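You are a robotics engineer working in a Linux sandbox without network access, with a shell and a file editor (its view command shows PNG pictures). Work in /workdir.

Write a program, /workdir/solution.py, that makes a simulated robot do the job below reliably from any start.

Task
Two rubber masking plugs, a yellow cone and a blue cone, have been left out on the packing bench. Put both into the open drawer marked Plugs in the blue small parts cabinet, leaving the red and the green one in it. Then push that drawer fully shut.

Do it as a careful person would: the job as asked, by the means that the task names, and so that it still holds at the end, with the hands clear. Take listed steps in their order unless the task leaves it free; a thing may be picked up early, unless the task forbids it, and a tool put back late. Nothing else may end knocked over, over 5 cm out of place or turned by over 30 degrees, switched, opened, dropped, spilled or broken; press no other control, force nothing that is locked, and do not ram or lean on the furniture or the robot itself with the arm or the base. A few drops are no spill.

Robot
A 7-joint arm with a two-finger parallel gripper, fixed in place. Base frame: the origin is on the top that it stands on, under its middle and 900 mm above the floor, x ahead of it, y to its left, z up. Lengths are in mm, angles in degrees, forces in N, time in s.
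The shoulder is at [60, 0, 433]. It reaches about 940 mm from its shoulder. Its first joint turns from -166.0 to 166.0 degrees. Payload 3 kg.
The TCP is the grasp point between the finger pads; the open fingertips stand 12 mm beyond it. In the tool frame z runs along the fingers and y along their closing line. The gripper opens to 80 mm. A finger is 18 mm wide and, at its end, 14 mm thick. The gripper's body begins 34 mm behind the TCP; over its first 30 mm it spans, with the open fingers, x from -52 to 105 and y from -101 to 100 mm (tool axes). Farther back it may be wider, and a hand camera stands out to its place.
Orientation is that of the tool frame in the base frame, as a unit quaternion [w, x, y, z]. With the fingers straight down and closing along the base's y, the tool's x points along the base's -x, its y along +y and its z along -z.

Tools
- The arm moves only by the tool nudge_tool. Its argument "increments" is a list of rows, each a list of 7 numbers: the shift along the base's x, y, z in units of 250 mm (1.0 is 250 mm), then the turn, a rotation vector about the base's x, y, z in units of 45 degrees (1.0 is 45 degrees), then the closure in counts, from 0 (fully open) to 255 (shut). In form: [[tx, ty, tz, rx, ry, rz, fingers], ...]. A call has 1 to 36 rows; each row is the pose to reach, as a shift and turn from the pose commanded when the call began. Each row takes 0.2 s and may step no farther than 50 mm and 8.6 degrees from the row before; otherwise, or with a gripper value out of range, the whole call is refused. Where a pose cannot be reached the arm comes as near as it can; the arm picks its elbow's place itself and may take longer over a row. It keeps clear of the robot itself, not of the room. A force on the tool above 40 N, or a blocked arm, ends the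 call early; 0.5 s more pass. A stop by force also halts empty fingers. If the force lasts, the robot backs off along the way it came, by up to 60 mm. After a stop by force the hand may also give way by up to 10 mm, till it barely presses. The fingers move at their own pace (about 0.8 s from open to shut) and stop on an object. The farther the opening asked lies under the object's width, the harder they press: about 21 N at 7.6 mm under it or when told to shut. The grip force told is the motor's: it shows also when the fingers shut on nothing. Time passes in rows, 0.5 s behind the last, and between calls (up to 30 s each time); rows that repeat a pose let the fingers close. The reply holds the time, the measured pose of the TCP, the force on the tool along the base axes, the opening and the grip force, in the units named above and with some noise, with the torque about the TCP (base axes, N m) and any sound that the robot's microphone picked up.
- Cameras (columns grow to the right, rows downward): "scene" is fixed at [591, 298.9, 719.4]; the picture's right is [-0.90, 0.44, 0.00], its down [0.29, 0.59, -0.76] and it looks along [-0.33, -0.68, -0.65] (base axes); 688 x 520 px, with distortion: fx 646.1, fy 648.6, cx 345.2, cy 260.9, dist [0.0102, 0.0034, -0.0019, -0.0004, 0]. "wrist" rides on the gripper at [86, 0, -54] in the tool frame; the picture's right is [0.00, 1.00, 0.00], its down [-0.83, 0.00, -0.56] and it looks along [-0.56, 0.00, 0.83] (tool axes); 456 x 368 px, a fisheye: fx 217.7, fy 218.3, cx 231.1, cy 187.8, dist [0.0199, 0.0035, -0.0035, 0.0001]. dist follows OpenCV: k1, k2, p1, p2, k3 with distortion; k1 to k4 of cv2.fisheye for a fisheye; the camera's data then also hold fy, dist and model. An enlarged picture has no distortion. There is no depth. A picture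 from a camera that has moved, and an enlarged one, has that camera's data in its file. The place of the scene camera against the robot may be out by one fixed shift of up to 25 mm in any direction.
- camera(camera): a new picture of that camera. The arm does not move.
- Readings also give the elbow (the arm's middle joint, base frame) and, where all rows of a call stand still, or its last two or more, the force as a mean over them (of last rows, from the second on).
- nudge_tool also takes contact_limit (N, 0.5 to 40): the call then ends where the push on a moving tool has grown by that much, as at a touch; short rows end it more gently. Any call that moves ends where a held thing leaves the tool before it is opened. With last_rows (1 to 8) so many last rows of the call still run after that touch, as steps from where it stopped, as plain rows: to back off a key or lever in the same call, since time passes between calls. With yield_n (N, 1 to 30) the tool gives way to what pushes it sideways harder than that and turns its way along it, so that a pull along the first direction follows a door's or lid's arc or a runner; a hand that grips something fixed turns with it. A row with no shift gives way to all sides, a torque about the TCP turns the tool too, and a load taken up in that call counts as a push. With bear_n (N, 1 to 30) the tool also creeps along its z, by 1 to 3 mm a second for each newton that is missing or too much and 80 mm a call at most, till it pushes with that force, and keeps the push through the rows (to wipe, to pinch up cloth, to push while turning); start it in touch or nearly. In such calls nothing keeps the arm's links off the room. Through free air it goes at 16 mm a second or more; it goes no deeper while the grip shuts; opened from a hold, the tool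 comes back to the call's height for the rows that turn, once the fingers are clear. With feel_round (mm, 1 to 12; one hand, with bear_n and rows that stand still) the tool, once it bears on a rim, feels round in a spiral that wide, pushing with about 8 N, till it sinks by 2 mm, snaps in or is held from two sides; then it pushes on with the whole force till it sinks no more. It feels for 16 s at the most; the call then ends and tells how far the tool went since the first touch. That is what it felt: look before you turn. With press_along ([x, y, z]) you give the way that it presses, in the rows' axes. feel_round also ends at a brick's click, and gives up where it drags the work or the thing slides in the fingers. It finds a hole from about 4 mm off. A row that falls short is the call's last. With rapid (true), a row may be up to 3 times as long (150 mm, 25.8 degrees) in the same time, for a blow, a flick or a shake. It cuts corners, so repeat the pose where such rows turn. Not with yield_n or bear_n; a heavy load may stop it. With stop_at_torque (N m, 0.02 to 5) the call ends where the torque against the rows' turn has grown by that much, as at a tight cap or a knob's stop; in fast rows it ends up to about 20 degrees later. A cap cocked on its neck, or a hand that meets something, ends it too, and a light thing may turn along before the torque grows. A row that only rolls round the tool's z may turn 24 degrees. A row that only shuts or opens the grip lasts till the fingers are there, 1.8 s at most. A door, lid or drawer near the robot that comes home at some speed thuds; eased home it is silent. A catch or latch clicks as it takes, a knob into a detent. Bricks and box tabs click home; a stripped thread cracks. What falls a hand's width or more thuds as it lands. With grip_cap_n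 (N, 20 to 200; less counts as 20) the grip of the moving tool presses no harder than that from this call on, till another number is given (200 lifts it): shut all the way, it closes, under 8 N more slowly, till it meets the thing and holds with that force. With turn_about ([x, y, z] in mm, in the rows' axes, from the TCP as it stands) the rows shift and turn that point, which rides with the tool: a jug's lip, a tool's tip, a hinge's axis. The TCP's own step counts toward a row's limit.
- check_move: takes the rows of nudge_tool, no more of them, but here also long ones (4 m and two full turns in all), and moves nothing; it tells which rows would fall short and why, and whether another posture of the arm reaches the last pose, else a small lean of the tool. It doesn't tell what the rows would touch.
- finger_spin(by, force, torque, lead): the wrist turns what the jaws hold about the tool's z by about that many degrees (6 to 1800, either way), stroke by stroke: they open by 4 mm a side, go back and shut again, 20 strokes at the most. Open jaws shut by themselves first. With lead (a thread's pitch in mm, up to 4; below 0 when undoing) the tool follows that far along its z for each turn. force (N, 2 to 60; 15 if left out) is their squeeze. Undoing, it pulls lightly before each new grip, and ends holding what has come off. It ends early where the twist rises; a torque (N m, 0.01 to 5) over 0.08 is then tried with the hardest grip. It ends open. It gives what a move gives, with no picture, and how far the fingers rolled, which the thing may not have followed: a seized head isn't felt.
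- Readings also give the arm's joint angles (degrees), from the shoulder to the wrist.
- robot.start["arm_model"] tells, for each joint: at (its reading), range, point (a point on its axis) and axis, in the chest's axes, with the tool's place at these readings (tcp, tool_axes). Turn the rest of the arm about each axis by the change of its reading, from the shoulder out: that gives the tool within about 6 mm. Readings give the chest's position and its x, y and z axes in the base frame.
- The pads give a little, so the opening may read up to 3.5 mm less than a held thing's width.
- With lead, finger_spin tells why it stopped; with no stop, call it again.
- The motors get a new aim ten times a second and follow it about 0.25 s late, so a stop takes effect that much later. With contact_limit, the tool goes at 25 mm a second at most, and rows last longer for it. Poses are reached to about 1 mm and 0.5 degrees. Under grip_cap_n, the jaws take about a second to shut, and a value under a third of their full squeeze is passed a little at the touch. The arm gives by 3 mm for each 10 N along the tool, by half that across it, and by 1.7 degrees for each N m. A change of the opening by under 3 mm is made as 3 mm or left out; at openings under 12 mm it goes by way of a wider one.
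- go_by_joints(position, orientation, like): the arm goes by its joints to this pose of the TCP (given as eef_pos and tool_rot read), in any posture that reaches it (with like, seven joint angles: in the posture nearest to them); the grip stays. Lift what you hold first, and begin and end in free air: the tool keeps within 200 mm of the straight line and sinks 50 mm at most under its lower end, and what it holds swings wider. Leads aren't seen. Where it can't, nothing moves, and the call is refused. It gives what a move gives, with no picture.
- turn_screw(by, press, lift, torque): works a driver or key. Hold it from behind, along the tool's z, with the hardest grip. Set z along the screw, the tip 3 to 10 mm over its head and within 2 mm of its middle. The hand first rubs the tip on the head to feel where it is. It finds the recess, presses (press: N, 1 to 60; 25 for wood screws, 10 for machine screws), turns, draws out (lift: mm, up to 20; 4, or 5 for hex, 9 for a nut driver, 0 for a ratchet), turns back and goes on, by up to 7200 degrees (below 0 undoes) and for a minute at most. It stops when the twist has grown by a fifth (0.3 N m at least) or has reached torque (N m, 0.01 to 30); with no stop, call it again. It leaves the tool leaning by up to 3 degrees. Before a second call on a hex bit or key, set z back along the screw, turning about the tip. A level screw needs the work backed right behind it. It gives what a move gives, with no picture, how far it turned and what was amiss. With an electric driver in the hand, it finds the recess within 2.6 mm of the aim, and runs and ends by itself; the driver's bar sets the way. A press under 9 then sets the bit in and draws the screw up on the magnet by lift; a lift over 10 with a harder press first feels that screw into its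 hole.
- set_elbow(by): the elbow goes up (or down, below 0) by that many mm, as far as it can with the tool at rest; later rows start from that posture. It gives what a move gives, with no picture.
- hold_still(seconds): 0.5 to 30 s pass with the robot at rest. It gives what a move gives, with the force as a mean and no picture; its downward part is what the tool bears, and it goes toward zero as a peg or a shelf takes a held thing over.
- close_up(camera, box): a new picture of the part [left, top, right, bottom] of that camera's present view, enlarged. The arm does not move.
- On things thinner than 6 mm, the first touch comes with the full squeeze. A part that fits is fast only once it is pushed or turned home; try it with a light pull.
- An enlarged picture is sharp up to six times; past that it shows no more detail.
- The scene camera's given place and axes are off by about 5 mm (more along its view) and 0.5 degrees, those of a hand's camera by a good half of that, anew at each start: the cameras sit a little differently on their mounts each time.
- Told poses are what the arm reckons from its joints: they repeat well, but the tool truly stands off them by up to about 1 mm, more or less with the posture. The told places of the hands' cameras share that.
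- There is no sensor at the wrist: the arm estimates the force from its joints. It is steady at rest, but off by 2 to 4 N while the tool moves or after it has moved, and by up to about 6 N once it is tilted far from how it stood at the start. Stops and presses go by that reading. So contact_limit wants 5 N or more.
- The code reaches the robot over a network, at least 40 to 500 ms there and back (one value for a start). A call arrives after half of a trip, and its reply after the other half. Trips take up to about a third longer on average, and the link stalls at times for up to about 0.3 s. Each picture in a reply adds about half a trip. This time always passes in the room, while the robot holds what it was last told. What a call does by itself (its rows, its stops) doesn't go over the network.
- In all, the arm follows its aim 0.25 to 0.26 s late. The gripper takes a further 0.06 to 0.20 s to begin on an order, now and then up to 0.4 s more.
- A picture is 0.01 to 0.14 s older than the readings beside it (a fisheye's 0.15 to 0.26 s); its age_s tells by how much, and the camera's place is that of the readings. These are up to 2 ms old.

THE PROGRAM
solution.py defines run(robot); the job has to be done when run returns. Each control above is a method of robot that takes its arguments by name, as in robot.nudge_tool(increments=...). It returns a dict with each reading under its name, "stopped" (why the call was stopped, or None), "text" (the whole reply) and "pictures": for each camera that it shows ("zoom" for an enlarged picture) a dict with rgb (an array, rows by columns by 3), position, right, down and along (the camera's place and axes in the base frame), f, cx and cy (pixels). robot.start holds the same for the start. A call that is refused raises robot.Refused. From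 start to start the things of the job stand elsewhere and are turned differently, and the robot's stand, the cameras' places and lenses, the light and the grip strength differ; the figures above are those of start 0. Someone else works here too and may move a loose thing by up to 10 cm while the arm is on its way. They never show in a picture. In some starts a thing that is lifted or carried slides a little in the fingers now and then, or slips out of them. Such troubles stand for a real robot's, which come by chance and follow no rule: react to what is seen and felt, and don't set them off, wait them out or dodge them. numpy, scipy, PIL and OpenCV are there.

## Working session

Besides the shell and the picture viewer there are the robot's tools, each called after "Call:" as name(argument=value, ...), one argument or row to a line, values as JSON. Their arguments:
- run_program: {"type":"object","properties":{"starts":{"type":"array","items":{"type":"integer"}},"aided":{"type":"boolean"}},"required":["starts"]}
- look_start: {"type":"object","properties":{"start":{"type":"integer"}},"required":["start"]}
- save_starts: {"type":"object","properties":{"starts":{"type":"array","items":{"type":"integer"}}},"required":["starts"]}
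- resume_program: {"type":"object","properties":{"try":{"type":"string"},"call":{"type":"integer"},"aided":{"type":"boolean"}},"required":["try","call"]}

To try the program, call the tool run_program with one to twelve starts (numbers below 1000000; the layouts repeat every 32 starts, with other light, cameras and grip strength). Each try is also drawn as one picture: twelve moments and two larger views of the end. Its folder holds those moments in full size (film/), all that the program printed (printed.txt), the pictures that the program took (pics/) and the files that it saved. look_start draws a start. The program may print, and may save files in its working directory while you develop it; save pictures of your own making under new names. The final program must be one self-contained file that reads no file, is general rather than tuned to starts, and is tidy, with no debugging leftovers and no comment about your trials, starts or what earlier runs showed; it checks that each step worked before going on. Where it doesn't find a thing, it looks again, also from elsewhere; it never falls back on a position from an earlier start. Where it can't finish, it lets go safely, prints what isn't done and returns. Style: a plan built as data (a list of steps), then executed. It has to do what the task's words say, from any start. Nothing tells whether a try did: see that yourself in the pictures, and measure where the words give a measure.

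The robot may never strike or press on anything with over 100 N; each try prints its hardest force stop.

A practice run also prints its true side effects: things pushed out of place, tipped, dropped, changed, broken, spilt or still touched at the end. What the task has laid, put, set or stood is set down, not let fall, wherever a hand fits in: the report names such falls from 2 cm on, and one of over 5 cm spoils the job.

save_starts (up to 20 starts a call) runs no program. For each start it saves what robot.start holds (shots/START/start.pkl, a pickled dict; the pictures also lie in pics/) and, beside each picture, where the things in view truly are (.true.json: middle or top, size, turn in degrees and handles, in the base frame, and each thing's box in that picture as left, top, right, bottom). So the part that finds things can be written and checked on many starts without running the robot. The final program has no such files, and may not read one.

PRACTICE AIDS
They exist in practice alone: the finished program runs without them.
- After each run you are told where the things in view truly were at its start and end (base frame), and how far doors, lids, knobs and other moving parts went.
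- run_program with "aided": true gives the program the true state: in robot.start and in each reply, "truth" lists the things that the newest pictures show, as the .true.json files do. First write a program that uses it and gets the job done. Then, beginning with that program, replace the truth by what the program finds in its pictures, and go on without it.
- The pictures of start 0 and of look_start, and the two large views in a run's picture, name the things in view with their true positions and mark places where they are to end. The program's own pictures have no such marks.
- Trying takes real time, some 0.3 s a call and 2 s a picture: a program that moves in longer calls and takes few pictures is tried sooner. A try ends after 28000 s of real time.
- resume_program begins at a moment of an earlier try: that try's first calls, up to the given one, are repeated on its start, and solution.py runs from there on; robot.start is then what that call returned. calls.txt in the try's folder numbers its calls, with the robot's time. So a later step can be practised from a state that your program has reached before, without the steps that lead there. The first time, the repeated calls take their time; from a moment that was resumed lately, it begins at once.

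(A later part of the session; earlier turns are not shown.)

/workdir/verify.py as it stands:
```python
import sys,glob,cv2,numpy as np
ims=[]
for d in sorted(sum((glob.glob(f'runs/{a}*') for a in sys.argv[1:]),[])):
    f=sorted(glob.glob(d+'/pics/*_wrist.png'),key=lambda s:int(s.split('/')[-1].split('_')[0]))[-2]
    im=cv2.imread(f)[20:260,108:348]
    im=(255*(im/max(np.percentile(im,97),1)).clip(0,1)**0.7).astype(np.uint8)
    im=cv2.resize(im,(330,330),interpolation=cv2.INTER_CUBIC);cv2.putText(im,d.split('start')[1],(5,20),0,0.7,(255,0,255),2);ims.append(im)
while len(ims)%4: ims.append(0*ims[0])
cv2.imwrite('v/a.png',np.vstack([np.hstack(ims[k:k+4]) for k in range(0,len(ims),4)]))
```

Call:
run_program(
  starts=[1032,1033,1034,1035,1036,1037,1038,1039,1040,1041,1042,1043],
)

```text
start 1032: the program ran to its end; ended at 178 s after 80 calls; force stops 0; side effects: none; picture: runs/034_start1032/film.png
truly, at the start (base frame, mm): masking cone middle [299.0, -176.0, 13.0], turned 180.0 degrees; parts plugs top [513.0, -245.0, 21.0], turned 180.0 degrees; masking cone middle [400.0, -119.0, 13.0], turned -97.0 degrees; plugs parts drawer middle [513.0, -211.0, 40.0], slid to 130.0 (shut 0.0, open 152.0); size eight parts drawer middle [187.0, -341.0, 298.0], slid to 0.0 (shut 0.0, open 152.0); size six parts drawer middle [350.0, -341.0, 298.0], slid to 0.0 (shut 0.0, open 152.0); springs parts drawer middle [187.0, -341.0, 212.0], slid to 0.0 (shut 0.0, open 152.0); size ten parts drawer middle [24.0, -341.0, 298.0], slid to 0.0 (shut 0.0, open 152.0); pins parts drawer middle [350.0, -341.0, 212.0], slid to 0.0 (shut 0.0, open 152.0); seals parts drawer middle [24.0, -341.0, 212.0], slid to 0.0 (shut 0.0, open 152.0); tips parts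 drawer middle [187.0, -341.0, 126.0], slid to 0.0 (shut 0.0, open 152.0); spray nozzle middle [188.0, -337.0, 128.0], turned 168.0 degrees; ties parts drawer middle [350.0, -341.0, 126.0], slid to 0.0 (shut 0.0, open 152.0); collets parts drawer middle [24.0, -341.0, 126.0], slid to 0.0 (shut 0.0, open 152.0); size five parts drawer middle [513.0, -341.0, 298.0], slid to 0.0 (shut 0.0, open 152.0); keys parts drawer middle [187.0, -341.0, 40.0], slid to 0.0 (shut 0.0, open 152.0)
truly, at the end (base frame, mm): plugs parts drawer middle [513.0, -341.0, 40.0], slid to -0.0 (shut 0.0, open 152.0); packing paper wad middle [532.0, 35.0, 21.0]; sample box middle [330.0, -22.0, 22.0], turned 170.0 degrees; rivets parts drawer middle [513.0, -341.0, 212.0], slid to 0.0 (shut 0.0, open 152.0); clips parts drawer middle [513.0, -341.0, 126.0], slid to 0.0 (shut 0.0, open 152.0); size five parts drawer middle [513.0, -341.0, 298.0], slid to 0.0 (shut 0.0, open 152.0); pins parts drawer middle [350.0, -341.0, 212.0], slid to 0.0 (shut 0.0, open 152.0); masking cone middle [516.0, -334.0, 34.0], turned -180.0 degrees; ties parts drawer middle [350.0, -341.0, 126.0], slid to 0.0 (shut 0.0, open 152.0); size six parts drawer middle [350.0, -341.0, 298.0], slid to 0.0 (shut 0.0, open 152.0); circlips parts drawer middle [676.0, -341.0, 212.0], slid to 0.0 (shut 0.0, open 152.0); lamps parts drawer middle [676.0, -341.0, 126.0], slid to 0.0 (shut 0.0, open 152.0); shims parts drawer middle [350.0, -341.0, 40.0], slid to 0.0 (shut 0.0, open 152.0); size four parts drawer middle [676.0, -341.0, 298.0], slid to 0.0 (shut 0.0, open 152.0); caps parts drawer middle [676.0, -341.0, 40.0], slid to 0.0 (shut 0.0, open 152.0); shipping carton middle [810.0, -10.0, 50.0], turned 180.0 degrees
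truly, parts that move: plugs parts drawer slides from 0 (shut) to 152 (open) mm: 130 at the start, -0 to 130 on the way, -0 at the end; size eight parts drawer slides from 0 (shut) to 152 (open) mm: 0 at the start, 0 to 0 on the way, 0 at the end; size six parts drawer slides from 0 (shut) to 152 (open) mm: 0 at the start, 0 to 0 on the way, 0 at the end; springs parts drawer slides from 0 (shut) to 152 (open) mm: 0 at the start, 0 to 0 on the way, 0 at the end; size ten parts drawer slides from 0 (shut) to 152 (open) mm: 0 at the start, 0 to 0 on the way, 0 at the end; pins parts drawer slides from 0 (shut) to 152 (open) mm: 0 at the start, 0 to 0 on the way, 0 at the end; seals parts drawer slides from 0 (shut) to 152 (open) mm: 0 at the start, 0 to 0 on the way, 0 at the end; tips parts drawer slides from 0 (shut) to 152 (open) mm: 0 at the start, 0 to 0 on the way, 0 at the end
done: find the cabinet and the plugs
done: put the blue plug into the drawer
done: make room beside it
done: put the yellow plug into the drawer
done: see that the plugs are in the drawer
done: push the drawer shut

start 1033: the program ran to its end; ended at 299 s after 145 calls; force stops 0; side effects: none; picture: runs/034_start1033/film.png
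truly, at the start (base frame, mm): masking cone middle [72.0, -249.0, 13.0], turned 85.0 degrees; parts plugs top [190.0, -536.0, 21.0], turned 135.0 degrees; masking cone middle [226.0, -271.0, 13.0], turned 165.0 degrees; plugs parts drawer middle [213.0, -512.0, 40.0], slid to 130.0 (shut 0.0, open 152.0); size eight parts drawer middle [-109.0, -374.0, 298.0], slid to 0.0 (shut 0.0, open 152.0); hex bolt middle [-165.0, -427.0, 285.0], turned 127.0 degrees; size ten parts drawer middle [-224.0, -258.0, 298.0], slid to 0.0 (shut 0.0, open 152.0); springs parts drawer middle [-109.0, -374.0, 212.0], slid to 0.0 (shut 0.0, open 152.0); large hex bolt middle [-279.0, -310.0, 286.0], turned 128.0 degrees; size six parts drawer middle [6.0, -489.0, 298.0], slid to 0.0 (shut 0.0, open 152.0); hex bolt middle [-46.0, -542.0, 283.0], turned 147.0 degrees; seals parts drawer middle [-224.0, -258.0, 212.0], slid to 0.0 (shut 0.0, open 152.0); pins parts drawer middle [6.0, -489.0, 212.0], slid to 0.0 (shut 0.0, open 152.0); tips parts drawer middle [-109.0, -374.0, 126.0], slid to 0.0 (shut 0.0, open 152.0); collets parts drawer middle [-224.0, -258.0, 126.0], slid to 0.0 (shut 0.0, open 152.0); ties parts drawer middle [6.0, -489.0, 126.0], slid to 0.0 (shut 0.0, open 152.0)
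truly, at the end (base frame, mm): plugs parts drawer middle [122.0, -604.0, 40.0], slid to -0.0 (shut 0.0, open 152.0); packing paper wad middle [401.0, -352.0, 21.0]; rivets parts drawer middle [122.0, -604.0, 212.0], slid to 0.0 (shut 0.0, open 152.0); clips parts drawer middle [122.0, -604.0, 126.0], slid to 0.0 (shut 0.0, open 152.0); size five parts drawer middle [122.0, -604.0, 298.0], slid to 0.0 (shut 0.0, open 152.0); pins parts drawer middle [6.0, -489.0, 212.0], slid to 0.0 (shut 0.0, open 152.0); sample box middle [195.0, -167.0, 22.0], turned 125.0 degrees; ties parts drawer middle [6.0, -489.0, 126.0], slid to 0.0 (shut 0.0, open 152.0); size six parts drawer middle [6.0, -489.0, 298.0], slid to 0.0 (shut 0.0, open 152.0); circlips parts drawer middle [237.0, -719.0, 212.0], slid to 0.0 (shut 0.0, open 152.0); lamps parts drawer middle [237.0, -719.0, 126.0], slid to 0.0 (shut 0.0, open 152.0); shims parts drawer middle [6.0, -489.0, 40.0], slid to 0.0 (shut 0.0, open 152.0); size four parts drawer middle [237.0, -719.0, 298.0], slid to 0.0 (shut 0.0, open 152.0); caps parts drawer middle [237.0, -719.0, 40.0], slid to 0.0 (shut 0.0, open 152.0); shipping carton middle [566.0, -580.0, 50.0], turned 135.0 degrees; hex bolt middle [-46.0, -542.0, 283.0], turned 147.0 degrees
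truly, parts that move: plugs parts drawer slides from 0 (shut) to 152 (open) mm: 130 at the start, -0 to 130 on the way, -0 at the end; size eight parts drawer slides from 0 (shut) to 152 (open) mm: 0 at the start, 0 to 0 on the way, 0 at the end; size ten parts drawer slides from 0 (shut) to 152 (open) mm: 0 at the start, 0 to 0 on the way, 0 at the end; springs parts drawer slides from 0 (shut) to 152 (open) mm: 0 at the start, 0 to 0 on the way, 0 at the end; size six parts drawer slides from 0 (shut) to 152 (open) mm: 0 at the start, 0 to 0 on the way, 0 at the end; seals parts drawer slides from 0 (shut) to 152 (open) mm: 0 at the start, 0 to 0 on the way, 0 at the end; pins parts drawer slides from 0 (shut) to 152 (open) mm: 0 at the start, 0 to 0 on the way, 0 at the end; tips parts drawer slides from 0 (shut) to 152 (open) mm: 0 at the start, 0 to 0 on the way, 0 at the end
done: find the cabinet and the plugs
  setback: a move was stopped (the held thing left the tool; the commanded pose is now the measured one)
  setback: a move was stopped (the held thing left the tool; the commanded pose is now the measured one)
done: put the blue plug into the drawer
done: make room beside it
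  setback: a move was stopped (the held thing left the tool; the commanded pose is now the measured one)
done: put the yellow plug into the drawer
done: see that the plugs are in the drawer
done: push the drawer shut

start 1034: the program ran to its end; ended at 222 s after 97 calls; force stops 0; side effects: none; picture: runs/034_start1034/film.png
truly, at the start (base frame, mm): masking cone middle [352.0, -154.0, 13.0], turned -52.0 degrees; parts plugs top [513.0, -245.0, 21.0], turned 180.0 degrees; masking cone middle [455.0, -58.0, 13.0], turned 144.0 degrees; plugs parts drawer middle [513.0, -211.0, 40.0], slid to 130.0 (shut 0.0, open 152.0); size six parts drawer middle [350.0, -341.0, 298.0], slid to 0.0 (shut 0.0, open 152.0); pins parts drawer middle [350.0, -341.0, 212.0], slid to 0.0 (shut 0.0, open 152.0); size five parts drawer middle [513.0, -341.0, 298.0], slid to 0.0 (shut 0.0, open 152.0); rivets parts drawer middle [513.0, -341.0, 212.0], slid to 0.0 (shut 0.0, open 152.0); size eight parts drawer middle [187.0, -341.0, 298.0], slid to 0.0 (shut 0.0, open 152.0); ties parts drawer middle [350.0, -341.0, 126.0], slid to 0.0 (shut 0.0, open 152.0); springs parts drawer middle [187.0, -341.0, 212.0], slid to 0.0 (shut 0.0, open 152.0); clips parts drawer middle [513.0, -341.0, 126.0], slid to 0.0 (shut 0.0, open 152.0); tips parts drawer middle [187.0, -341.0, 126.0], slid to 0.0 (shut 0.0, open 152.0); masking cone middle [516.0, -204.0, 34.0], turned -180.0 degrees; shims parts drawer middle [350.0, -341.0, 40.0], slid to -0.0 (shut 0.0, open 152.0); masking cone middle [512.0, -285.0, 34.0], turned 177.0 degrees
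truly, at the end (base frame, mm): plugs parts drawer middle [513.0, -341.0, 40.0], slid to -0.0 (shut 0.0, open 152.0); packing paper wad middle [532.0, 35.0, 21.0]; sample box middle [330.0, -10.0, 22.0], turned 170.0 degrees; rivets parts drawer middle [513.0, -341.0, 212.0], slid to 0.0 (shut 0.0, open 152.0); clips parts drawer middle [513.0, -341.0, 126.0], slid to 0.0 (shut 0.0, open 152.0); size five parts drawer middle [513.0, -341.0, 298.0], slid to 0.0 (shut 0.0, open 152.0); pins parts drawer middle [350.0, -341.0, 212.0], slid to 0.0 (shut 0.0, open 152.0); ties parts drawer middle [350.0, -341.0, 126.0], slid to 0.0 (shut 0.0, open 152.0); size six parts drawer middle [350.0, -341.0, 298.0], slid to 0.0 (shut 0.0, open 152.0); circlips parts drawer middle [676.0, -341.0, 212.0], slid to 0.0 (shut 0.0, open 152.0); lamps parts drawer middle [676.0, -341.0, 126.0], slid to 0.0 (shut 0.0, open 152.0); shims parts drawer middle [350.0, -341.0, 40.0], slid to -0.0 (shut 0.0, open 152.0); size four parts drawer middle [676.0, -341.0, 298.0], slid to 0.0 (shut 0.0, open 152.0); caps parts drawer middle [676.0, -341.0, 40.0], slid to 0.0 (shut 0.0, open 152.0); shipping carton middle [810.0, -10.0, 50.0], turned 180.0 degrees; steel shim middle [352.0, -416.0, 22.0], turned -172.0 degrees
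truly, parts that move: plugs parts drawer slides from 0 (shut) to 152 (open) mm: 130 at the start, -0 to 130 on the way, -0 at the end; size six parts drawer slides from 0 (shut) to 152 (open) mm: 0 at the start, 0 to 0 on the way, 0 at the end; pins parts drawer slides from 0 (shut) to 152 (open) mm: 0 at the start, 0 to 0 on the way, 0 at the end; size five parts drawer slides from 0 (shut) to 152 (open) mm: 0 at the start, 0 to 0 on the way, 0 at the end; rivets parts drawer slides from 0 (shut) to 152 (open) mm: 0 at the start, 0 to 0 on the way, 0 at the end; size eight parts drawer slides from 0 (shut) to 152 (open) mm: 0 at the start, 0 to 0 on the way, 0 at the end; ties parts drawer slides from 0 (shut) to 152 (open) mm: 0 at the start, 0 to 0 on the way, 0 at the end; springs parts drawer slides from 0 (shut) to 152 (open) mm: 0 at the start, 0 to 0 on the way, 0 at the end
done: find the cabinet and the plugs
  setback: the blue plug is not where it was
done: put the blue plug into the drawer
done: make room beside it
done: put the yellow plug into the drawer
done: see that the plugs are in the drawer
done: push the drawer shut

start 1035: the program ran to its end; ended at 275 s after 118 calls; force stops 0; side effects: none; picture: runs/034_start1035/film.png
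truly, at the start (base frame, mm): masking cone middle [300.0, 65.0, 13.0], turned 171.0 degrees; parts plugs top [536.0, 190.0, 21.0], turned -135.0 degrees; masking cone middle [397.0, 252.0, 13.0], turned -92.0 degrees; plugs parts drawer middle [512.0, 213.0, 40.0], slid to 130.0 (shut 0.0, open 152.0); packing paper wad middle [352.0, 401.0, 21.0]; sample box middle [255.0, 284.0, 22.0], turned -145.0 degrees
truly, at the end (base frame, mm): plugs parts drawer middle [604.0, 121.0, 40.0], slid to -0.0 (shut 0.0, open 152.0); packing paper wad middle [352.0, 401.0, 21.0]; sample box middle [255.0, 284.0, 22.0], turned -145.0 degrees; rivets parts drawer middle [604.0, 121.0, 212.0], slid to 0.0 (shut 0.0, open 152.0); clips parts drawer middle [604.0, 121.0, 126.0], slid to 0.0 (shut 0.0, open 152.0); size five parts drawer middle [604.0, 121.0, 298.0], slid to 0.0 (shut 0.0, open 152.0); pins parts drawer middle [489.0, 6.0, 212.0], slid to 0.0 (shut 0.0, open 152.0); ties parts drawer middle [489.0, 6.0, 126.0], slid to 0.0 (shut 0.0, open 152.0); size six parts drawer middle [489.0, 6.0, 298.0], slid to 0.0 (shut 0.0, open 152.0); circlips parts drawer middle [719.0, 237.0, 212.0], slid to 0.0 (shut 0.0, open 152.0); lamps parts drawer middle [719.0, 237.0, 126.0], slid to 0.0 (shut 0.0, open 152.0); shims parts drawer middle [489.0, 6.0, 40.0], slid to -0.0 (shut 0.0, open 152.0); size four parts drawer middle [719.0, 237.0, 298.0], slid to 0.0 (shut 0.0, open 152.0); caps parts drawer middle [719.0, 237.0, 40.0], slid to 0.0 (shut 0.0, open 152.0); shipping carton middle [580.0, 566.0, 50.0], turned -135.0 degrees; steel shim middle [543.0, -45.0, 22.0], turned -127.0 degrees
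truly, parts that move: plugs parts drawer slides from 0 (shut) to 152 (open) mm: 130 at the start, -0 to 130 on the way, -0 at the end; size five parts drawer slides from 0 (shut) to 152 (open) mm: 0 at the start, 0 to 0 on the way, 0 at the end; size six parts drawer slides from 0 (shut) to 152 (open) mm: 0 at the start, 0 to 0 on the way, 0 at the end; rivets parts drawer slides from 0 (shut) to 152 (open) mm: 0 at the start, 0 to 0 on the way, 0 at the end; pins parts drawer slides from 0 (shut) to 152 (open) mm: 0 at the start, 0 to 0 on the way, 0 at the end; size four parts drawer slides from 0 (shut) to 152 (open) mm: 0 at the start, 0 to 0 on the way, 0 at the end; clips parts drawer slides from 0 (shut) to 152 (open) mm: 0 at the start, 0 to 0 on the way, 0 at the end; size eight parts drawer slides from 0 (shut) to 152 (open) mm: 0 at the start, 0 to 0 on the way, 0 at the end
done: find the cabinet and the plugs
  setback: the blue plug is not between the fingers
  setback: a move was stopped (the held thing left the tool; the commanded pose is now the measured one)
done: put the blue plug into the drawer
done: make room beside it
done: put the yellow plug into the drawer
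done: see that the plugs are in the drawer
done: push the drawer shut

start 1036: the program ran to its end; ended at 246 s after 117 calls; force stops 1, the hardest at 40 N; side effects: none; picture: runs/034_start1036/film.png
truly, at the start (base frame, mm): masking cone middle [385.0, -92.0, 13.0], turned -102.0 degrees; parts plugs top [563.0, -195.0, 21.0], turned 180.0 degrees; masking cone middle [446.0, -92.0, 13.0], turned -28.0 degrees; plugs parts drawer middle [563.0, -161.0, 40.0], slid to 130.0 (shut 0.0, open 152.0); size six parts drawer middle [400.0, -291.0, 298.0], slid to 0.0 (shut 0.0, open 152.0); pins parts drawer middle [400.0, -291.0, 212.0], slid to 0.0 (shut 0.0, open 152.0); size five parts drawer middle [563.0, -291.0, 298.0], slid to 0.0 (shut 0.0, open 152.0); rivets parts drawer middle [563.0, -291.0, 212.0], slid to 0.0 (shut 0.0, open 152.0); sample box middle [380.0, 18.0, 22.0], turned 170.0 degrees; ties parts drawer middle [400.0, -291.0, 126.0], slid to 0.0 (shut 0.0, open 152.0); masking cone middle [566.0, -154.0, 34.0], turned -180.0 degrees; size eight parts drawer middle [237.0, -291.0, 298.0], slid to 0.0 (shut 0.0, open 152.0); clips parts drawer middle [563.0, -291.0, 126.0], slid to 0.0 (shut 0.0, open 152.0); springs parts drawer middle [237.0, -291.0, 212.0], slid to 0.0 (shut 0.0, open 152.0); packing paper wad middle [582.0, 85.0, 21.0]; masking cone middle [562.0, -235.0, 34.0], turned 177.0 degrees
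truly, at the end (base frame, mm): plugs parts drawer middle [563.0, -291.0, 40.0], slid to -0.0 (shut 0.0, open 152.0); packing paper wad middle [582.0, 85.0, 21.0]; sample box middle [380.0, 18.0, 22.0], turned 170.0 degrees; rivets parts drawer middle [563.0, -291.0, 212.0], slid to 0.0 (shut 0.0, open 152.0); clips parts drawer middle [563.0, -291.0, 126.0], slid to 0.0 (shut 0.0, open 152.0); size five parts drawer middle [563.0, -291.0, 298.0], slid to 0.0 (shut 0.0, open 152.0); pins parts drawer middle [400.0, -291.0, 212.0], slid to 0.0 (shut 0.0, open 152.0); ties parts drawer middle [400.0, -291.0, 126.0], slid to 0.0 (shut 0.0, open 152.0); size six parts drawer middle [400.0, -291.0, 298.0], slid to 0.0 (shut 0.0, open 152.0); circlips parts drawer middle [726.0, -291.0, 212.0], slid to 0.0 (shut 0.0, open 152.0); lamps parts drawer middle [726.0, -291.0, 126.0], slid to 0.0 (shut 0.0, open 152.0); shims parts drawer middle [400.0, -291.0, 40.0], slid to 0.0 (shut 0.0, open 152.0); size four parts drawer middle [726.0, -291.0, 298.0], slid to 0.0 (shut 0.0, open 152.0); caps parts drawer middle [726.0, -291.0, 40.0], slid to -0.0 (shut 0.0, open 152.0); shipping carton middle [860.0, 40.0, 50.0], turned 180.0 degrees; steel shim middle [402.0, -366.0, 22.0], turned -172.0 degrees
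truly, parts that move: plugs parts drawer slides from 0 (shut) to 152 (open) mm: 130 at the start, -0 to 130 on the way, -0 at the end; size six parts drawer slides from 0 (shut) to 152 (open) mm: 0 at the start, 0 to 0 on the way, 0 at the end; pins parts drawer slides from 0 (shut) to 152 (open) mm: 0 at the start, 0 to 0 on the way, 0 at the end; size five parts drawer slides from 0 (shut) to 152 (open) mm: 0 at the start, 0 to 0 on the way, 0 at the end; rivets parts drawer slides from 0 (shut) to 152 (open) mm: 0 at the start, 0 to 0 on the way, 0 at the end; ties parts drawer slides from 0 (shut) to 152 (open) mm: 0 at the start, 0 to 0 on the way, 0 at the end; size eight parts drawer slides from 0 (shut) to 152 (open) mm: 0 at the start, 0 to 0 on the way, 0 at the end; clips parts drawer slides from 0 (shut) to 152 (open) mm: 0 at the start, 0 to 0 on the way, 0 at the end
done: find the cabinet and the plugs
  setback: a move was stopped (the held thing left the tool; the commanded pose is now the measured one)
solution.py:998: RuntimeWarning: invalid value encountered in arcsin
  turn = np.degrees(np.arcsin(np.abs(R[..., 1] @ plug.axis)))
done: put the blue plug into the drawer
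done: make room beside it
done: put the yellow plug into the drawer
done: see that the plugs are in the drawer
done: push the drawer shut

start 1037: the program ran to its end; ended at 204 s after 101 calls; force stops 0; side effects: none; picture: runs/034_start1037/film.png
truly, at the start (base frame, mm): masking cone middle [146.0, -146.0, 13.0], turned -32.0 degrees; parts plugs top [190.0, -536.0, 21.0], turned 135.0 degrees; masking cone middle [193.0, -370.0, 13.0], turned -17.0 degrees; plugs parts drawer middle [213.0, -512.0, 40.0], slid to 130.0 (shut 0.0, open 152.0); size eight parts drawer middle [-109.0, -374.0, 298.0], slid to 0.0 (shut 0.0, open 152.0); size six parts drawer middle [6.0, -489.0, 298.0], slid to 0.0 (shut 0.0, open 152.0); springs parts drawer middle [-109.0, -374.0, 212.0], slid to 0.0 (shut 0.0, open 152.0); pins parts drawer middle [6.0, -489.0, 212.0], slid to 0.0 (shut 0.0, open 152.0); tips parts drawer middle [-109.0, -374.0, 126.0], slid to 0.0 (shut 0.0, open 152.0); size five parts drawer middle [122.0, -604.0, 298.0], slid to 0.0 (shut 0.0, open 152.0); ties parts drawer middle [6.0, -489.0, 126.0], slid to 0.0 (shut 0.0, open 152.0); rivets parts drawer middle [122.0, -604.0, 212.0], slid to 0.0 (shut 0.0, open 152.0); collets parts drawer middle [-224.0, -258.0, 126.0], slid to 0.0 (shut 0.0, open 152.0); keys parts drawer middle [-109.0, -374.0, 40.0], slid to 0.0 (shut 0.0, open 152.0); shims parts drawer middle [6.0, -489.0, 40.0], slid to 0.0 (shut 0.0, open 152.0); clips parts drawer middle [122.0, -604.0, 126.0], slid to 0.0 (shut 0.0, open 152.0)
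truly, at the end (base frame, mm): plugs parts drawer middle [122.0, -604.0, 40.0], slid to -0.0 (shut 0.0, open 152.0); packing paper wad middle [401.0, -352.0, 21.0]; rivets parts drawer middle [122.0, -604.0, 212.0], slid to 0.0 (shut 0.0, open 152.0); clips parts drawer middle [122.0, -604.0, 126.0], slid to 0.0 (shut 0.0, open 152.0); sample box middle [222.0, -194.0, 22.0], turned 125.0 degrees; size five parts drawer middle [122.0, -604.0, 298.0], slid to 0.0 (shut 0.0, open 152.0); pins parts drawer middle [6.0, -489.0, 212.0], slid to 0.0 (shut 0.0, open 152.0); ties parts drawer middle [6.0, -489.0, 126.0], slid to 0.0 (shut 0.0, open 152.0); size six parts drawer middle [6.0, -489.0, 298.0], slid to 0.0 (shut 0.0, open 152.0); circlips parts drawer middle [237.0, -719.0, 212.0], slid to 0.0 (shut 0.0, open 152.0); lamps parts drawer middle [237.0, -719.0, 126.0], slid to 0.0 (shut 0.0, open 152.0); shims parts drawer middle [6.0, -489.0, 40.0], slid to 0.0 (shut 0.0, open 152.0); size four parts drawer middle [237.0, -719.0, 298.0], slid to 0.0 (shut 0.0, open 152.0); caps parts drawer middle [237.0, -719.0, 40.0], slid to -0.0 (shut 0.0, open 152.0); shipping carton middle [566.0, -580.0, 50.0], turned 135.0 degrees; steel shim middle [-45.0, -543.0, 22.0], turned 143.0 degrees
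truly, parts that move: plugs parts drawer slides from 0 (shut) to 152 (open) mm: 130 at the start, -0 to 130 on the way, -0 at the end; size eight parts drawer slides from 0 (shut) to 152 (open) mm: 0 at the start, 0 to 0 on the way, 0 at the end; size six parts drawer slides from 0 (shut) to 152 (open) mm: 0 at the start, 0 to 0 on the way, 0 at the end; springs parts drawer slides from 0 (shut) to 152 (open) mm: 0 at the start, 0 to 0 on the way, 0 at the end; pins parts drawer slides from 0 (shut) to 152 (open) mm: 0 at the start, 0 to 0 on the way, 0 at the end; tips parts drawer slides from 0 (shut) to 152 (open) mm: 0 at the start, 0 to 0 on the way, 0 at the end; size five parts drawer slides from 0 (shut) to 152 (open) mm: 0 at the start, 0 to 0 on the way, 0 at the end; ties parts drawer slides from 0 (shut) to 152 (open) mm: 0 at the start, 0 to 0 on the way, 0 at the end
done: find the cabinet and the plugs
done: put the blue plug into the drawer
done: make room beside it
done: put the yellow plug into the drawer
done: see that the plugs are in the drawer
done: push the drawer shut

start 1038: the program ran to its end; ended at 252 s after 110 calls; force stops 0; side effects: none; picture: runs/034_start1038/film.png
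truly, at the start (base frame, mm): masking cone middle [225.0, -184.0, 13.0], turned -170.0 degrees; parts plugs top [513.0, -245.0, 21.0], turned 180.0 degrees; masking cone middle [374.0, -110.0, 13.0], turned -155.0 degrees; plugs parts drawer middle [513.0, -211.0, 40.0], slid to 130.0 (shut 0.0, open 152.0); size five parts drawer middle [513.0, -341.0, 298.0], slid to 0.0 (shut 0.0, open 152.0); size four parts drawer middle [676.0, -341.0, 298.0], slid to 0.0 (shut 0.0, open 152.0); rivets parts drawer middle [513.0, -341.0, 212.0], slid to 0.0 (shut 0.0, open 152.0); size six parts drawer middle [350.0, -341.0, 298.0], slid to 0.0 (shut 0.0, open 152.0); circlips parts drawer middle [676.0, -341.0, 212.0], slid to 0.0 (shut 0.0, open 152.0); pins parts drawer middle [350.0, -341.0, 212.0], slid to 0.0 (shut 0.0, open 152.0); clips parts drawer middle [513.0, -341.0, 126.0], slid to 0.0 (shut 0.0, open 152.0); masking cone middle [516.0, -204.0, 34.0], turned -180.0 degrees; packing paper wad middle [532.0, 35.0, 21.0]; lamps parts drawer middle [676.0, -341.0, 126.0], slid to 0.0 (shut 0.0, open 152.0); masking cone middle [512.0, -285.0, 34.0], turned 177.0 degrees; ties parts drawer middle [350.0, -341.0, 126.0], slid to 0.0 (shut 0.0, open 152.0)
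truly, at the end (base frame, mm): plugs parts drawer middle [513.0, -341.0, 40.0], slid to -0.0 (shut 0.0, open 152.0); packing paper wad middle [532.0, 35.0, 21.0]; rivets parts drawer middle [513.0, -341.0, 212.0], slid to 0.0 (shut 0.0, open 152.0); clips parts drawer middle [513.0, -341.0, 126.0], slid to 0.0 (shut 0.0, open 152.0); sample box middle [289.0, 20.0, 22.0], turned 170.0 degrees; size five parts drawer middle [513.0, -341.0, 298.0], slid to 0.0 (shut 0.0, open 152.0); pins parts drawer middle [350.0, -341.0, 212.0], slid to 0.0 (shut 0.0, open 152.0); ties parts drawer middle [350.0, -341.0, 126.0], slid to 0.0 (shut 0.0, open 152.0); size six parts drawer middle [350.0, -341.0, 298.0], slid to 0.0 (shut 0.0, open 152.0); circlips parts drawer middle [676.0, -341.0, 212.0], slid to 0.0 (shut 0.0, open 152.0); lamps parts drawer middle [676.0, -341.0, 126.0], slid to 0.0 (shut 0.0, open 152.0); shims parts drawer middle [350.0, -341.0, 40.0], slid to 0.0 (shut 0.0, open 152.0); size four parts drawer middle [676.0, -341.0, 298.0], slid to 0.0 (shut 0.0, open 152.0); caps parts drawer middle [676.0, -341.0, 40.0], slid to -0.0 (shut 0.0, open 152.0); shipping carton middle [810.0, -10.0, 50.0], turned 180.0 degrees; steel shim middle [352.0, -416.0, 22.0], turned -172.0 degrees
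truly, parts that move: plugs parts drawer slides from 0 (shut) to 152 (open) mm: 130 at the start, -0 to 130 on the way, -0 at the end; size five parts drawer slides from 0 (shut) to 152 (open) mm: 0 at the start, 0 to 0 on the way, 0 at the end; size four parts drawer slides from 0 (shut) to 152 (open) mm: 0 at the start, 0 to 0 on the way, 0 at the end; rivets parts drawer slides from 0 (shut) to 152 (open) mm: 0 at the start, 0 to 0 on the way, 0 at the end; size six parts drawer slides from 0 (shut) to 152 (open) mm: 0 at the start, 0 to 0 on the way, 0 at the end; circlips parts drawer slides from 0 (shut) to 152 (open) mm: 0 at the start, 0 to 0 on the way, 0 at the end; pins parts drawer slides from 0 (shut) to 152 (open) mm: 0 at the start, 0 to 0 on the way, 0 at the end; clips parts drawer slides from 0 (shut) to 152 (open) mm: 0 at the start, 0 to 0 on the way, 0 at the end
done: find the cabinet and the plugs
done: put the blue plug into the drawer
done: make room beside it
  setback: a move was stopped (the held thing left the tool; the commanded pose is now the measured one)
done: put the yellow plug into the drawer
done: see that the plugs are in the drawer
done: push the drawer shut

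start 1039: the program ran to its end; ended at 171 s after 82 calls; force stops 0; side effects: none; picture: runs/034_start1039/film.png
truly, at the start (base frame, mm): masking cone middle [243.0, -268.0, 13.0], turned -95.0 degrees; parts plugs top [119.0, -465.0, 21.0], turned 135.0 degrees; masking cone middle [227.0, -324.0, 13.0], turned -98.0 degrees; plugs parts drawer middle [143.0, -441.0, 40.0], slid to 130.0 (shut 0.0, open 152.0); packing paper wad middle [331.0, -281.0, 21.0]; size five parts drawer middle [51.0, -533.0, 298.0], slid to 0.0 (shut 0.0, open 152.0); size four parts drawer middle [166.0, -649.0, 298.0], slid to 0.0 (shut 0.0, open 152.0); rivets parts drawer middle [51.0, -533.0, 212.0], slid to 0.0 (shut 0.0, open 152.0); circlips parts drawer middle [166.0, -649.0, 212.0], slid to 0.0 (shut 0.0, open 152.0); shipping carton middle [495.0, -509.0, 50.0], turned 135.0 degrees; masking cone middle [149.0, -438.0, 34.0], turned 135.0 degrees; size six parts drawer middle [-64.0, -418.0, 298.0], slid to 0.0 (shut 0.0, open 152.0); sample box middle [216.0, -109.0, 22.0], turned 125.0 degrees
truly, at the end (base frame, mm): plugs parts drawer middle [51.0, -533.0, 40.0], slid to -0.0 (shut 0.0, open 152.0); packing paper wad middle [331.0, -281.0, 21.0]; rivets parts drawer middle [51.0, -533.0, 212.0], slid to 0.0 (shut 0.0, open 152.0); clips parts drawer middle [51.0, -533.0, 126.0], slid to 0.0 (shut 0.0, open 152.0); sample box middle [216.0, -109.0, 22.0], turned 125.0 degrees; size five parts drawer middle [51.0, -533.0, 298.0], slid to 0.0 (shut 0.0, open 152.0); pins parts drawer middle [-64.0, -418.0, 212.0], slid to 0.0 (shut 0.0, open 152.0); ties parts drawer middle [-64.0, -418.0, 126.0], slid to 0.0 (shut 0.0, open 152.0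); size six parts drawer middle [-64.0, -418.0, 298.0], slid to 0.0 (shut 0.0, open 152.0); circlips parts drawer middle [166.0, -649.0, 212.0], slid to 0.0 (shut 0.0, open 152.0); lamps parts drawer middle [166.0, -649.0, 126.0], slid to 0.0 (shut 0.0, open 152.0); shims parts drawer middle [-64.0, -418.0, 40.0], slid to 0.0 (shut 0.0, open 152.0); size four parts drawer middle [166.0, -649.0, 298.0], slid to 0.0 (shut 0.0, open 152.0); caps parts drawer middle [166.0, -649.0, 40.0], slid to 0.0 (shut 0.0, open 152.0); shipping carton middle [495.0, -509.0, 50.0], turned 135.0 degrees; hex bolt middle [-117.0, -471.0, 283.0], turned 147.0 degrees
truly, parts that move: plugs parts drawer slides from 0 (shut) to 152 (open) mm: 130 at the start, -0 to 130 on the way, -0 at the end; size five parts drawer slides from 0 (shut) to 152 (open) mm: 0 at the start, 0 to 0 on the way, 0 at the end; size four parts drawer slides from 0 (shut) to 152 (open) mm: 0 at the start, 0 to 0 on the way, 0 at the end; rivets parts drawer slides from 0 (shut) to 152 (open) mm: 0 at the start, 0 to 0 on the way, 0 at the end; circlips parts drawer slides from 0 (shut) to 152 (open) mm: 0 at the start, 0 to 0 on the way, 0 at the end; size six parts drawer slides from 0 (shut) to 152 (open) mm: 0 at the start, 0 to 0 on the way, 0 at the end; pins parts drawer slides from 0 (shut) to 152 (open) mm: 0 at the start, 0 to 0 on the way, 0 at the end; clips parts drawer slides from 0 (shut) to 152 (open) mm: 0 at the start, 0 to 0 on the way, 0 at the end
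done: find the cabinet and the plugs
done: put the blue plug into the drawer
done: make room beside it
done: put the yellow plug into the drawer
done: see that the plugs are in the drawer
done: push the drawer shut

start 1040: the program ran to its end; ended at 172 s after 82 calls; force stops 0; side effects: none; picture: runs/034_start1040/film.png
truly, at the start (base frame, mm): masking cone middle [319.0, -42.0, 13.0], turned 136.0 degrees; parts plugs top [563.0, -195.0, 21.0], turned 180.0 degrees; masking cone middle [368.0, -126.0, 13.0], turned 170.0 degrees; plugs parts drawer middle [563.0, -161.0, 40.0], slid to 130.0 (shut 0.0, open 152.0); packing paper wad middle [582.0, 85.0, 21.0]; sample box middle [298.0, 70.0, 22.0], turned 170.0 degrees
truly, at the end (base frame, mm): plugs parts drawer middle [563.0, -291.0, 40.0], slid to -0.0 (shut 0.0, open 152.0); packing paper wad middle [582.0, 85.0, 21.0]; rivets parts drawer middle [563.0, -291.0, 212.0], slid to 0.0 (shut 0.0, open 152.0); clips parts drawer middle [563.0, -291.0, 126.0], slid to 0.0 (shut 0.0, open 152.0); size five parts drawer middle [563.0, -291.0, 298.0], slid to 0.0 (shut 0.0, open 152.0); pins parts drawer middle [400.0, -291.0, 212.0], slid to 0.0 (shut 0.0, open 152.0); ties parts drawer middle [400.0, -291.0, 126.0], slid to 0.0 (shut 0.0, open 152.0); sample box middle [298.0, 70.0, 22.0], turned 170.0 degrees; size six parts drawer middle [400.0, -291.0, 298.0], slid to 0.0 (shut 0.0, open 152.0); circlips parts drawer middle [726.0, -291.0, 212.0], slid to 0.0 (shut 0.0, open 152.0); lamps parts drawer middle [726.0, -291.0, 126.0], slid to 0.0 (shut 0.0, open 152.0); shims parts drawer middle [400.0, -291.0, 40.0], slid to 0.0 (shut 0.0, open 152.0); size four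 parts drawer middle [726.0, -291.0, 298.0], slid to 0.0 (shut 0.0, open 152.0); caps parts drawer middle [726.0, -291.0, 40.0], slid to 0.0 (shut 0.0, open 152.0); shipping carton middle [860.0, 40.0, 50.0], turned 180.0 degrees; steel shim middle [402.0, -366.0, 22.0], turned -172.0 degrees
truly, parts that move: plugs parts drawer slides from 0 (shut) to 152 (open) mm: 130 at the start, -0 to 130 on the way, -0 at the end; size five parts drawer slides from 0 (shut) to 152 (open) mm: 0 at the start, 0 to 0 on the way, 0 at the end; size six parts drawer slides from 0 (shut) to 152 (open) mm: 0 at the start, 0 to 0 on the way, 0 at the end; rivets parts drawer slides from 0 (shut) to 152 (open) mm: 0 at the start, 0 to 0 on the way, 0 at the end; size four parts drawer slides from 0 (shut) to 152 (open) mm: 0 at the start, 0 to 0 on the way, 0 at the end; pins parts drawer slides from 0 (shut) to 152 (open) mm: 0 at the start, 0 to 0 on the way, 0 at the end; circlips parts drawer slides from 0 (shut) to 152 (open) mm: 0 at the start, 0 to 0 on the way, 0 at the end; clips parts drawer slides from 0 (shut) to 152 (open) mm: 0 at the start, 0 to 0 on the way, 0 at the end
done: find the cabinet and the plugs
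done: put the blue plug into the drawer
done: make room beside it
done: put the yellow plug into the drawer
done: see that the plugs are in the drawer
done: push the drawer shut

start 1041: the program ran to its end; ended at 214 s after 106 calls; force stops 0; side effects: none; picture: runs/034_start1041/film.png
truly, at the start (base frame, mm): masking cone middle [148.0, -317.0, 13.0], turned 93.0 degrees; parts plugs top [225.0, -571.0, 21.0], turned 135.0 degrees; masking cone middle [199.0, -424.0, 13.0], turned 77.0 degrees; plugs parts drawer middle [249.0, -548.0, 40.0], slid to 130.0 (shut 0.0, open 152.0); packing paper wad middle [437.0, -387.0, 21.0]; sample box middle [255.0, -226.0, 22.0], turned 125.0 degrees; size five parts drawer middle [157.0, -639.0, 298.0], slid to 0.0 (shut 0.0, open 152.0); masking cone middle [255.0, -545.0, 34.0], turned 135.0 degrees; size six parts drawer middle [41.0, -524.0, 298.0], slid to 0.0 (shut 0.0, open 152.0); rivets parts drawer middle [157.0, -639.0, 212.0], slid to 0.0 (shut 0.0, open 152.0); pins parts drawer middle [41.0, -524.0, 212.0], slid to 0.0 (shut 0.0, open 152.0); clips parts drawer middle [157.0, -639.0, 126.0], slid to 0.0 (shut 0.0, open 152.0)
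truly, at the end (base frame, mm): plugs parts drawer middle [157.0, -639.0, 40.0], slid to -0.0 (shut 0.0, open 152.0); packing paper wad middle [437.0, -387.0, 21.0]; rivets parts drawer middle [157.0, -639.0, 212.0], slid to 0.0 (shut 0.0, open 152.0); clips parts drawer middle [157.0, -639.0, 126.0], slid to 0.0 (shut 0.0, open 152.0); sample box middle [255.0, -226.0, 22.0], turned 125.0 degrees; size five parts drawer middle [157.0, -639.0, 298.0], slid to 0.0 (shut 0.0, open 152.0); pins parts drawer middle [41.0, -524.0, 212.0], slid to 0.0 (shut 0.0, open 152.0); masking cone middle [164.0, -636.0, 34.0], turned 135.0 degrees; ties parts drawer middle [41.0, -524.0, 126.0], slid to 0.0 (shut 0.0, open 152.0); size six parts drawer middle [41.0, -524.0, 298.0], slid to 0.0 (shut 0.0, open 152.0); lamps parts drawer middle [272.0, -755.0, 126.0], slid to 0.0 (shut 0.0, open 152.0); shims parts drawer middle [41.0, -524.0, 40.0], slid to 0.0 (shut 0.0, open 152.0); size four parts drawer middle [272.0, -755.0, 298.0], slid to 0.0 (shut 0.0, open 152.0); caps parts drawer middle [272.0, -755.0, 40.0], slid to -0.0 (shut 0.0, open 152.0); shipping carton middle [601.0, -615.0, 50.0], turned 135.0 degrees; masking cone middle [104.0, -691.0, 34.0], turned 132.0 degrees
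truly, parts that move: plugs parts drawer slides from 0 (shut) to 152 (open) mm: 130 at the start, -0 to 132.9 on the way, -0 at the end; size five parts drawer slides from 0 (shut) to 152 (open) mm: 0 at the start, 0 to 0 on the way, 0 at the end; size six parts drawer slides from 0 (shut) to 152 (open) mm: 0 at the start, 0 to 0 on the way, 0 at the end; rivets parts drawer slides from 0 (shut) to 152 (open) mm: 0 at the start, 0 to 0 on the way, 0 at the end; pins parts drawer slides from 0 (shut) to 152 (open) mm: 0 at the start, 0 to 0 on the way, 0 at the end; clips parts drawer slides from 0 (shut) to 152 (open) mm: 0 at the start, 0 to 0 on the way, 0 at the end; size four parts drawer slides from 0 (shut) to 152 (open) mm: 0 at the start, 0 to 0 on the way, 0 at the end; circlips parts drawer slides from 0 (shut) to 152 (open) mm: 0 at the start, 0 to 0 on the way, 0 at the end
done: find the cabinet and the plugs
done: put the blue plug into the drawer
done: make room beside it
  setback: a move was stopped (the held thing left the tool; the commanded pose is now the measured one)
done: put the yellow plug into the drawer
done: see that the plugs are in the drawer
done: push the drawer shut

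start 1042: the program ran to its end; ended at 167 s after 78 calls; force stops 0; side effects: none; picture: runs/034_start1042/film.png
truly, at the start (base frame, mm): masking cone middle [347.0, -42.0, 13.0], turned -42.0 degrees; parts plugs top [513.0, -245.0, 21.0], turned 180.0 degrees; masking cone middle [402.0, -84.0, 13.0], turned -126.0 degrees; plugs parts drawer middle [513.0, -211.0, 40.0], slid to 130.0 (shut 0.0, open 152.0); size six parts drawer middle [350.0, -341.0, 298.0], slid to 0.0 (shut 0.0, open 152.0); size eight parts drawer middle [187.0, -341.0, 298.0], slid to 0.0 (shut 0.0, open 152.0); hex bolt middle [351.0, -416.0, 283.0], turned -168.0 degrees; pins parts drawer middle [350.0, -341.0, 212.0], slid to 0.0 (shut 0.0, open 152.0); springs parts drawer middle [187.0, -341.0, 212.0], slid to 0.0 (shut 0.0, open 152.0); size five parts drawer middle [513.0, -341.0, 298.0], slid to 0.0 (shut 0.0, open 152.0); small hex bolt middle [515.0, -415.0, 283.0], turned -169.0 degrees; size ten parts drawer middle [24.0, -341.0, 298.0], slid to 0.0 (shut 0.0, open 152.0); ties parts drawer middle [350.0, -341.0, 126.0], slid to 0.0 (shut 0.0, open 152.0); rivets parts drawer middle [513.0, -341.0, 212.0], slid to 0.0 (shut 0.0, open 152.0); tips parts drawer middle [187.0, -341.0, 126.0], slid to 0.0 (shut 0.0, open 152.0); spray nozzle middle [188.0, -337.0, 128.0], turned 168.0 degrees
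truly, at the end (base frame, mm): plugs parts drawer middle [513.0, -341.0, 40.0], slid to -0.0 (shut 0.0, open 152.0); packing paper wad middle [532.0, 35.0, 21.0]; rivets parts drawer middle [513.0, -341.0, 212.0], slid to 0.0 (shut 0.0, open 152.0); sample box middle [330.0, 73.0, 22.0], turned 170.0 degrees; clips parts drawer middle [513.0, -341.0, 126.0], slid to 0.0 (shut 0.0, open 152.0); size five parts drawer middle [513.0, -341.0, 298.0], slid to 0.0 (shut 0.0, open 152.0); pins parts drawer middle [350.0, -341.0, 212.0], slid to 0.0 (shut 0.0, open 152.0); ties parts drawer middle [350.0, -341.0, 126.0], slid to 0.0 (shut 0.0, open 152.0); size six parts drawer middle [350.0, -341.0, 298.0], slid to 0.0 (shut 0.0, open 152.0); circlips parts drawer middle [676.0, -341.0, 212.0], slid to 0.0 (shut 0.0, open 152.0); lamps parts drawer middle [676.0, -341.0, 126.0], slid to 0.0 (shut 0.0, open 152.0); shims parts drawer middle [350.0, -341.0, 40.0], slid to 0.0 (shut 0.0, open 152.0); size four parts drawer middle [676.0, -341.0, 298.0], slid to 0.0 (shut 0.0, open 152.0); small hex bolt middle [515.0, -415.0, 283.0], turned -169.0 degrees; caps parts drawer middle [676.0, -341.0, 40.0], slid to 0.0 (shut 0.0, open 152.0); shipping carton middle [810.0, -10.0, 50.0], turned 180.0 degrees
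truly, parts that move: plugs parts drawer slides from 0 (shut) to 152 (open) mm: 130 at the start, -0 to 130 on the way, -0 at the end; size six parts drawer slides from 0 (shut) to 152 (open) mm: 0 at the start, 0 to 0 on the way, 0 at the end; size eight parts drawer slides from 0 (shut) to 152 (open) mm: 0 at the start, 0 to 0 on the way, 0 at the end; pins parts drawer slides from 0 (shut) to 152 (open) mm: 0 at the start, 0 to 0 on the way, 0 at the end; springs parts drawer slides from 0 (shut) to 152 (open) mm: 0 at the start, 0 to 0 on the way, 0 at the end; size five parts drawer slides from 0 (shut) to 152 (open) mm: 0 at the start, 0 to 0 on the way, 0 at the end; size ten parts drawer slides from 0 (shut) to 152 (open) mm: 0 at the start, 0 to 0 on the way, 0 at the end; ties parts drawer slides from 0 (shut) to 152 (open) mm: 0 at the start, 0 to 0 on the way, 0 at the end
done: find the cabinet and the plugs
done: put the blue plug into the drawer
done: make room beside it
done: put the yellow plug into the drawer
done: see that the plugs are in the drawer
done: push the drawer shut

start 1043: the program ran to its end; ended at 250 s after 114 calls; force stops 0; side effects: none; picture: runs/034_start1043/film.png
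truly, at the start (base frame, mm): masking cone middle [144.0, 57.0, 13.0], turned -93.0 degrees; parts plugs top [465.0, 119.0, 21.0], turned -135.0 degrees; masking cone middle [298.0, 189.0, 13.0], turned -46.0 degrees; plugs parts drawer middle [441.0, 142.0, 40.0], slid to 130.0 (shut 0.0, open 152.0); size five parts drawer middle [533.0, 51.0, 298.0], slid to 0.0 (shut 0.0, open 152.0); size six parts drawer middle [418.0, -65.0, 298.0], slid to 0.0 (shut 0.0, open 152.0); rivets parts drawer middle [533.0, 51.0, 212.0], slid to 0.0 (shut 0.0, open 152.0); size four parts drawer middle [649.0, 166.0, 298.0], slid to 0.0 (shut 0.0, open 152.0); pins parts drawer middle [418.0, -65.0, 212.0], slid to 0.0 (shut 0.0, open 152.0); circlips parts drawer middle [649.0, 166.0, 212.0], slid to 0.0 (shut 0.0, open 152.0); clips parts drawer middle [533.0, 51.0, 126.0], slid to 0.0 (shut 0.0, open 152.0); ties parts drawer middle [418.0, -65.0, 126.0], slid to 0.0 (shut 0.0, open 152.0); size eight parts drawer middle [303.0, -180.0, 298.0], slid to 0.0 (shut 0.0, open 152.0); lamps parts drawer middle [649.0, 166.0, 126.0], slid to 0.0 (shut 0.0, open 152.0); springs parts drawer middle [303.0, -180.0, 212.0], slid to 0.0 (shut 0.0, open 152.0); masking cone middle [493.0, 89.0, 34.0], turned -138.0 degrees
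truly, at the end (base frame, mm): plugs parts drawer middle [533.0, 51.0, 40.0], slid to -0.0 (shut 0.0, open 152.0); packing paper wad middle [281.0, 331.0, 21.0]; sample box middle [178.0, 206.0, 22.0], turned -145.0 degrees; rivets parts drawer middle [533.0, 51.0, 212.0], slid to 0.0 (shut 0.0, open 152.0); clips parts drawer middle [533.0, 51.0, 126.0], slid to 0.0 (shut 0.0, open 152.0); size five parts drawer middle [533.0, 51.0, 298.0], slid to 0.0 (shut 0.0, open 152.0); pins parts drawer middle [418.0, -65.0, 212.0], slid to 0.0 (shut 0.0, open 152.0); ties parts drawer middle [418.0, -65.0, 126.0], slid to 0.0 (shut 0.0, open 152.0); size six parts drawer middle [418.0, -65.0, 298.0], slid to 0.0 (shut 0.0, open 152.0); circlips parts drawer middle [649.0, 166.0, 212.0], slid to 0.0 (shut 0.0, open 152.0); lamps parts drawer middle [649.0, 166.0, 126.0], slid to 0.0 (shut 0.0, open 152.0); shims parts drawer middle [418.0, -65.0, 40.0], slid to 0.0 (shut 0.0, open 152.0); size four parts drawer middle [649.0, 166.0, 298.0], slid to 0.0 (shut 0.0, open 152.0); caps parts drawer middle [649.0, 166.0, 40.0], slid to 0.0 (shut 0.0, open 152.0); shipping carton middle [509.0, 495.0, 50.0], turned -135.0 degrees; steel shim middle [472.0, -116.0, 22.0], turned -127.0 degrees
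truly, parts that move: plugs parts drawer slides from 0 (shut) to 152 (open) mm: 130 at the start, -0 to 130 on the way, -0 at the end; size five parts drawer slides from 0 (shut) to 152 (open) mm: 0 at the start, 0 to 0 on the way, 0 at the end; size six parts drawer slides from 0 (shut) to 152 (open) mm: 0 at the start, 0 to 0 on the way, 0 at the end; rivets parts drawer slides from 0 (shut) to 152 (open) mm: 0 at the start, 0 to 0 on the way, 0 at the end; size four parts drawer slides from 0 (shut) to 152 (open) mm: 0 at the start, 0 to 0 on the way, 0 at the end; pins parts drawer slides from 0 (shut) to 152 (open) mm: 0 at the start, 0 to 0 on the way, 0 at the end; circlips parts drawer slides from 0 (shut) to 152 (open) mm: 0 at the start, 0 to 0 on the way, 0 at the end; clips parts drawer slides from 0 (shut) to 152 (open) mm: 0 at the start, 0 to 0 on the way, 0 at the end
done: find the cabinet and the plugs
  setback: the blue plug is not where it was
done: put the blue plug into the drawer
done: make room beside it
done: put the yellow plug into the drawer
done: see that the plugs are in the drawer
done: push the drawer shut
```

```bash
cd /workdir; md5sum solution.py sol.py; python verify.py 034_; ls runs | tail -14; cat runs/034_start1036/calls.txt | cut -c1-220 | grep -n -i -E "stop|force" | head -20; ls runs/034_start1036
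```

```text
7ec60343963211645472a8c4dea3543b  solution.py
7ec60343963211645472a8c4dea3543b  sol.py
032_start1024
033_start1024
034_start1032
034_start1033
034_start1034
034_start1035
034_start1036
034_start1037
034_start1038
034_start1039
034_start1040
034_start1041
034_start1042
034_start1043
calls.txt
film
film.png
pics
printed.txt
solution.py
```

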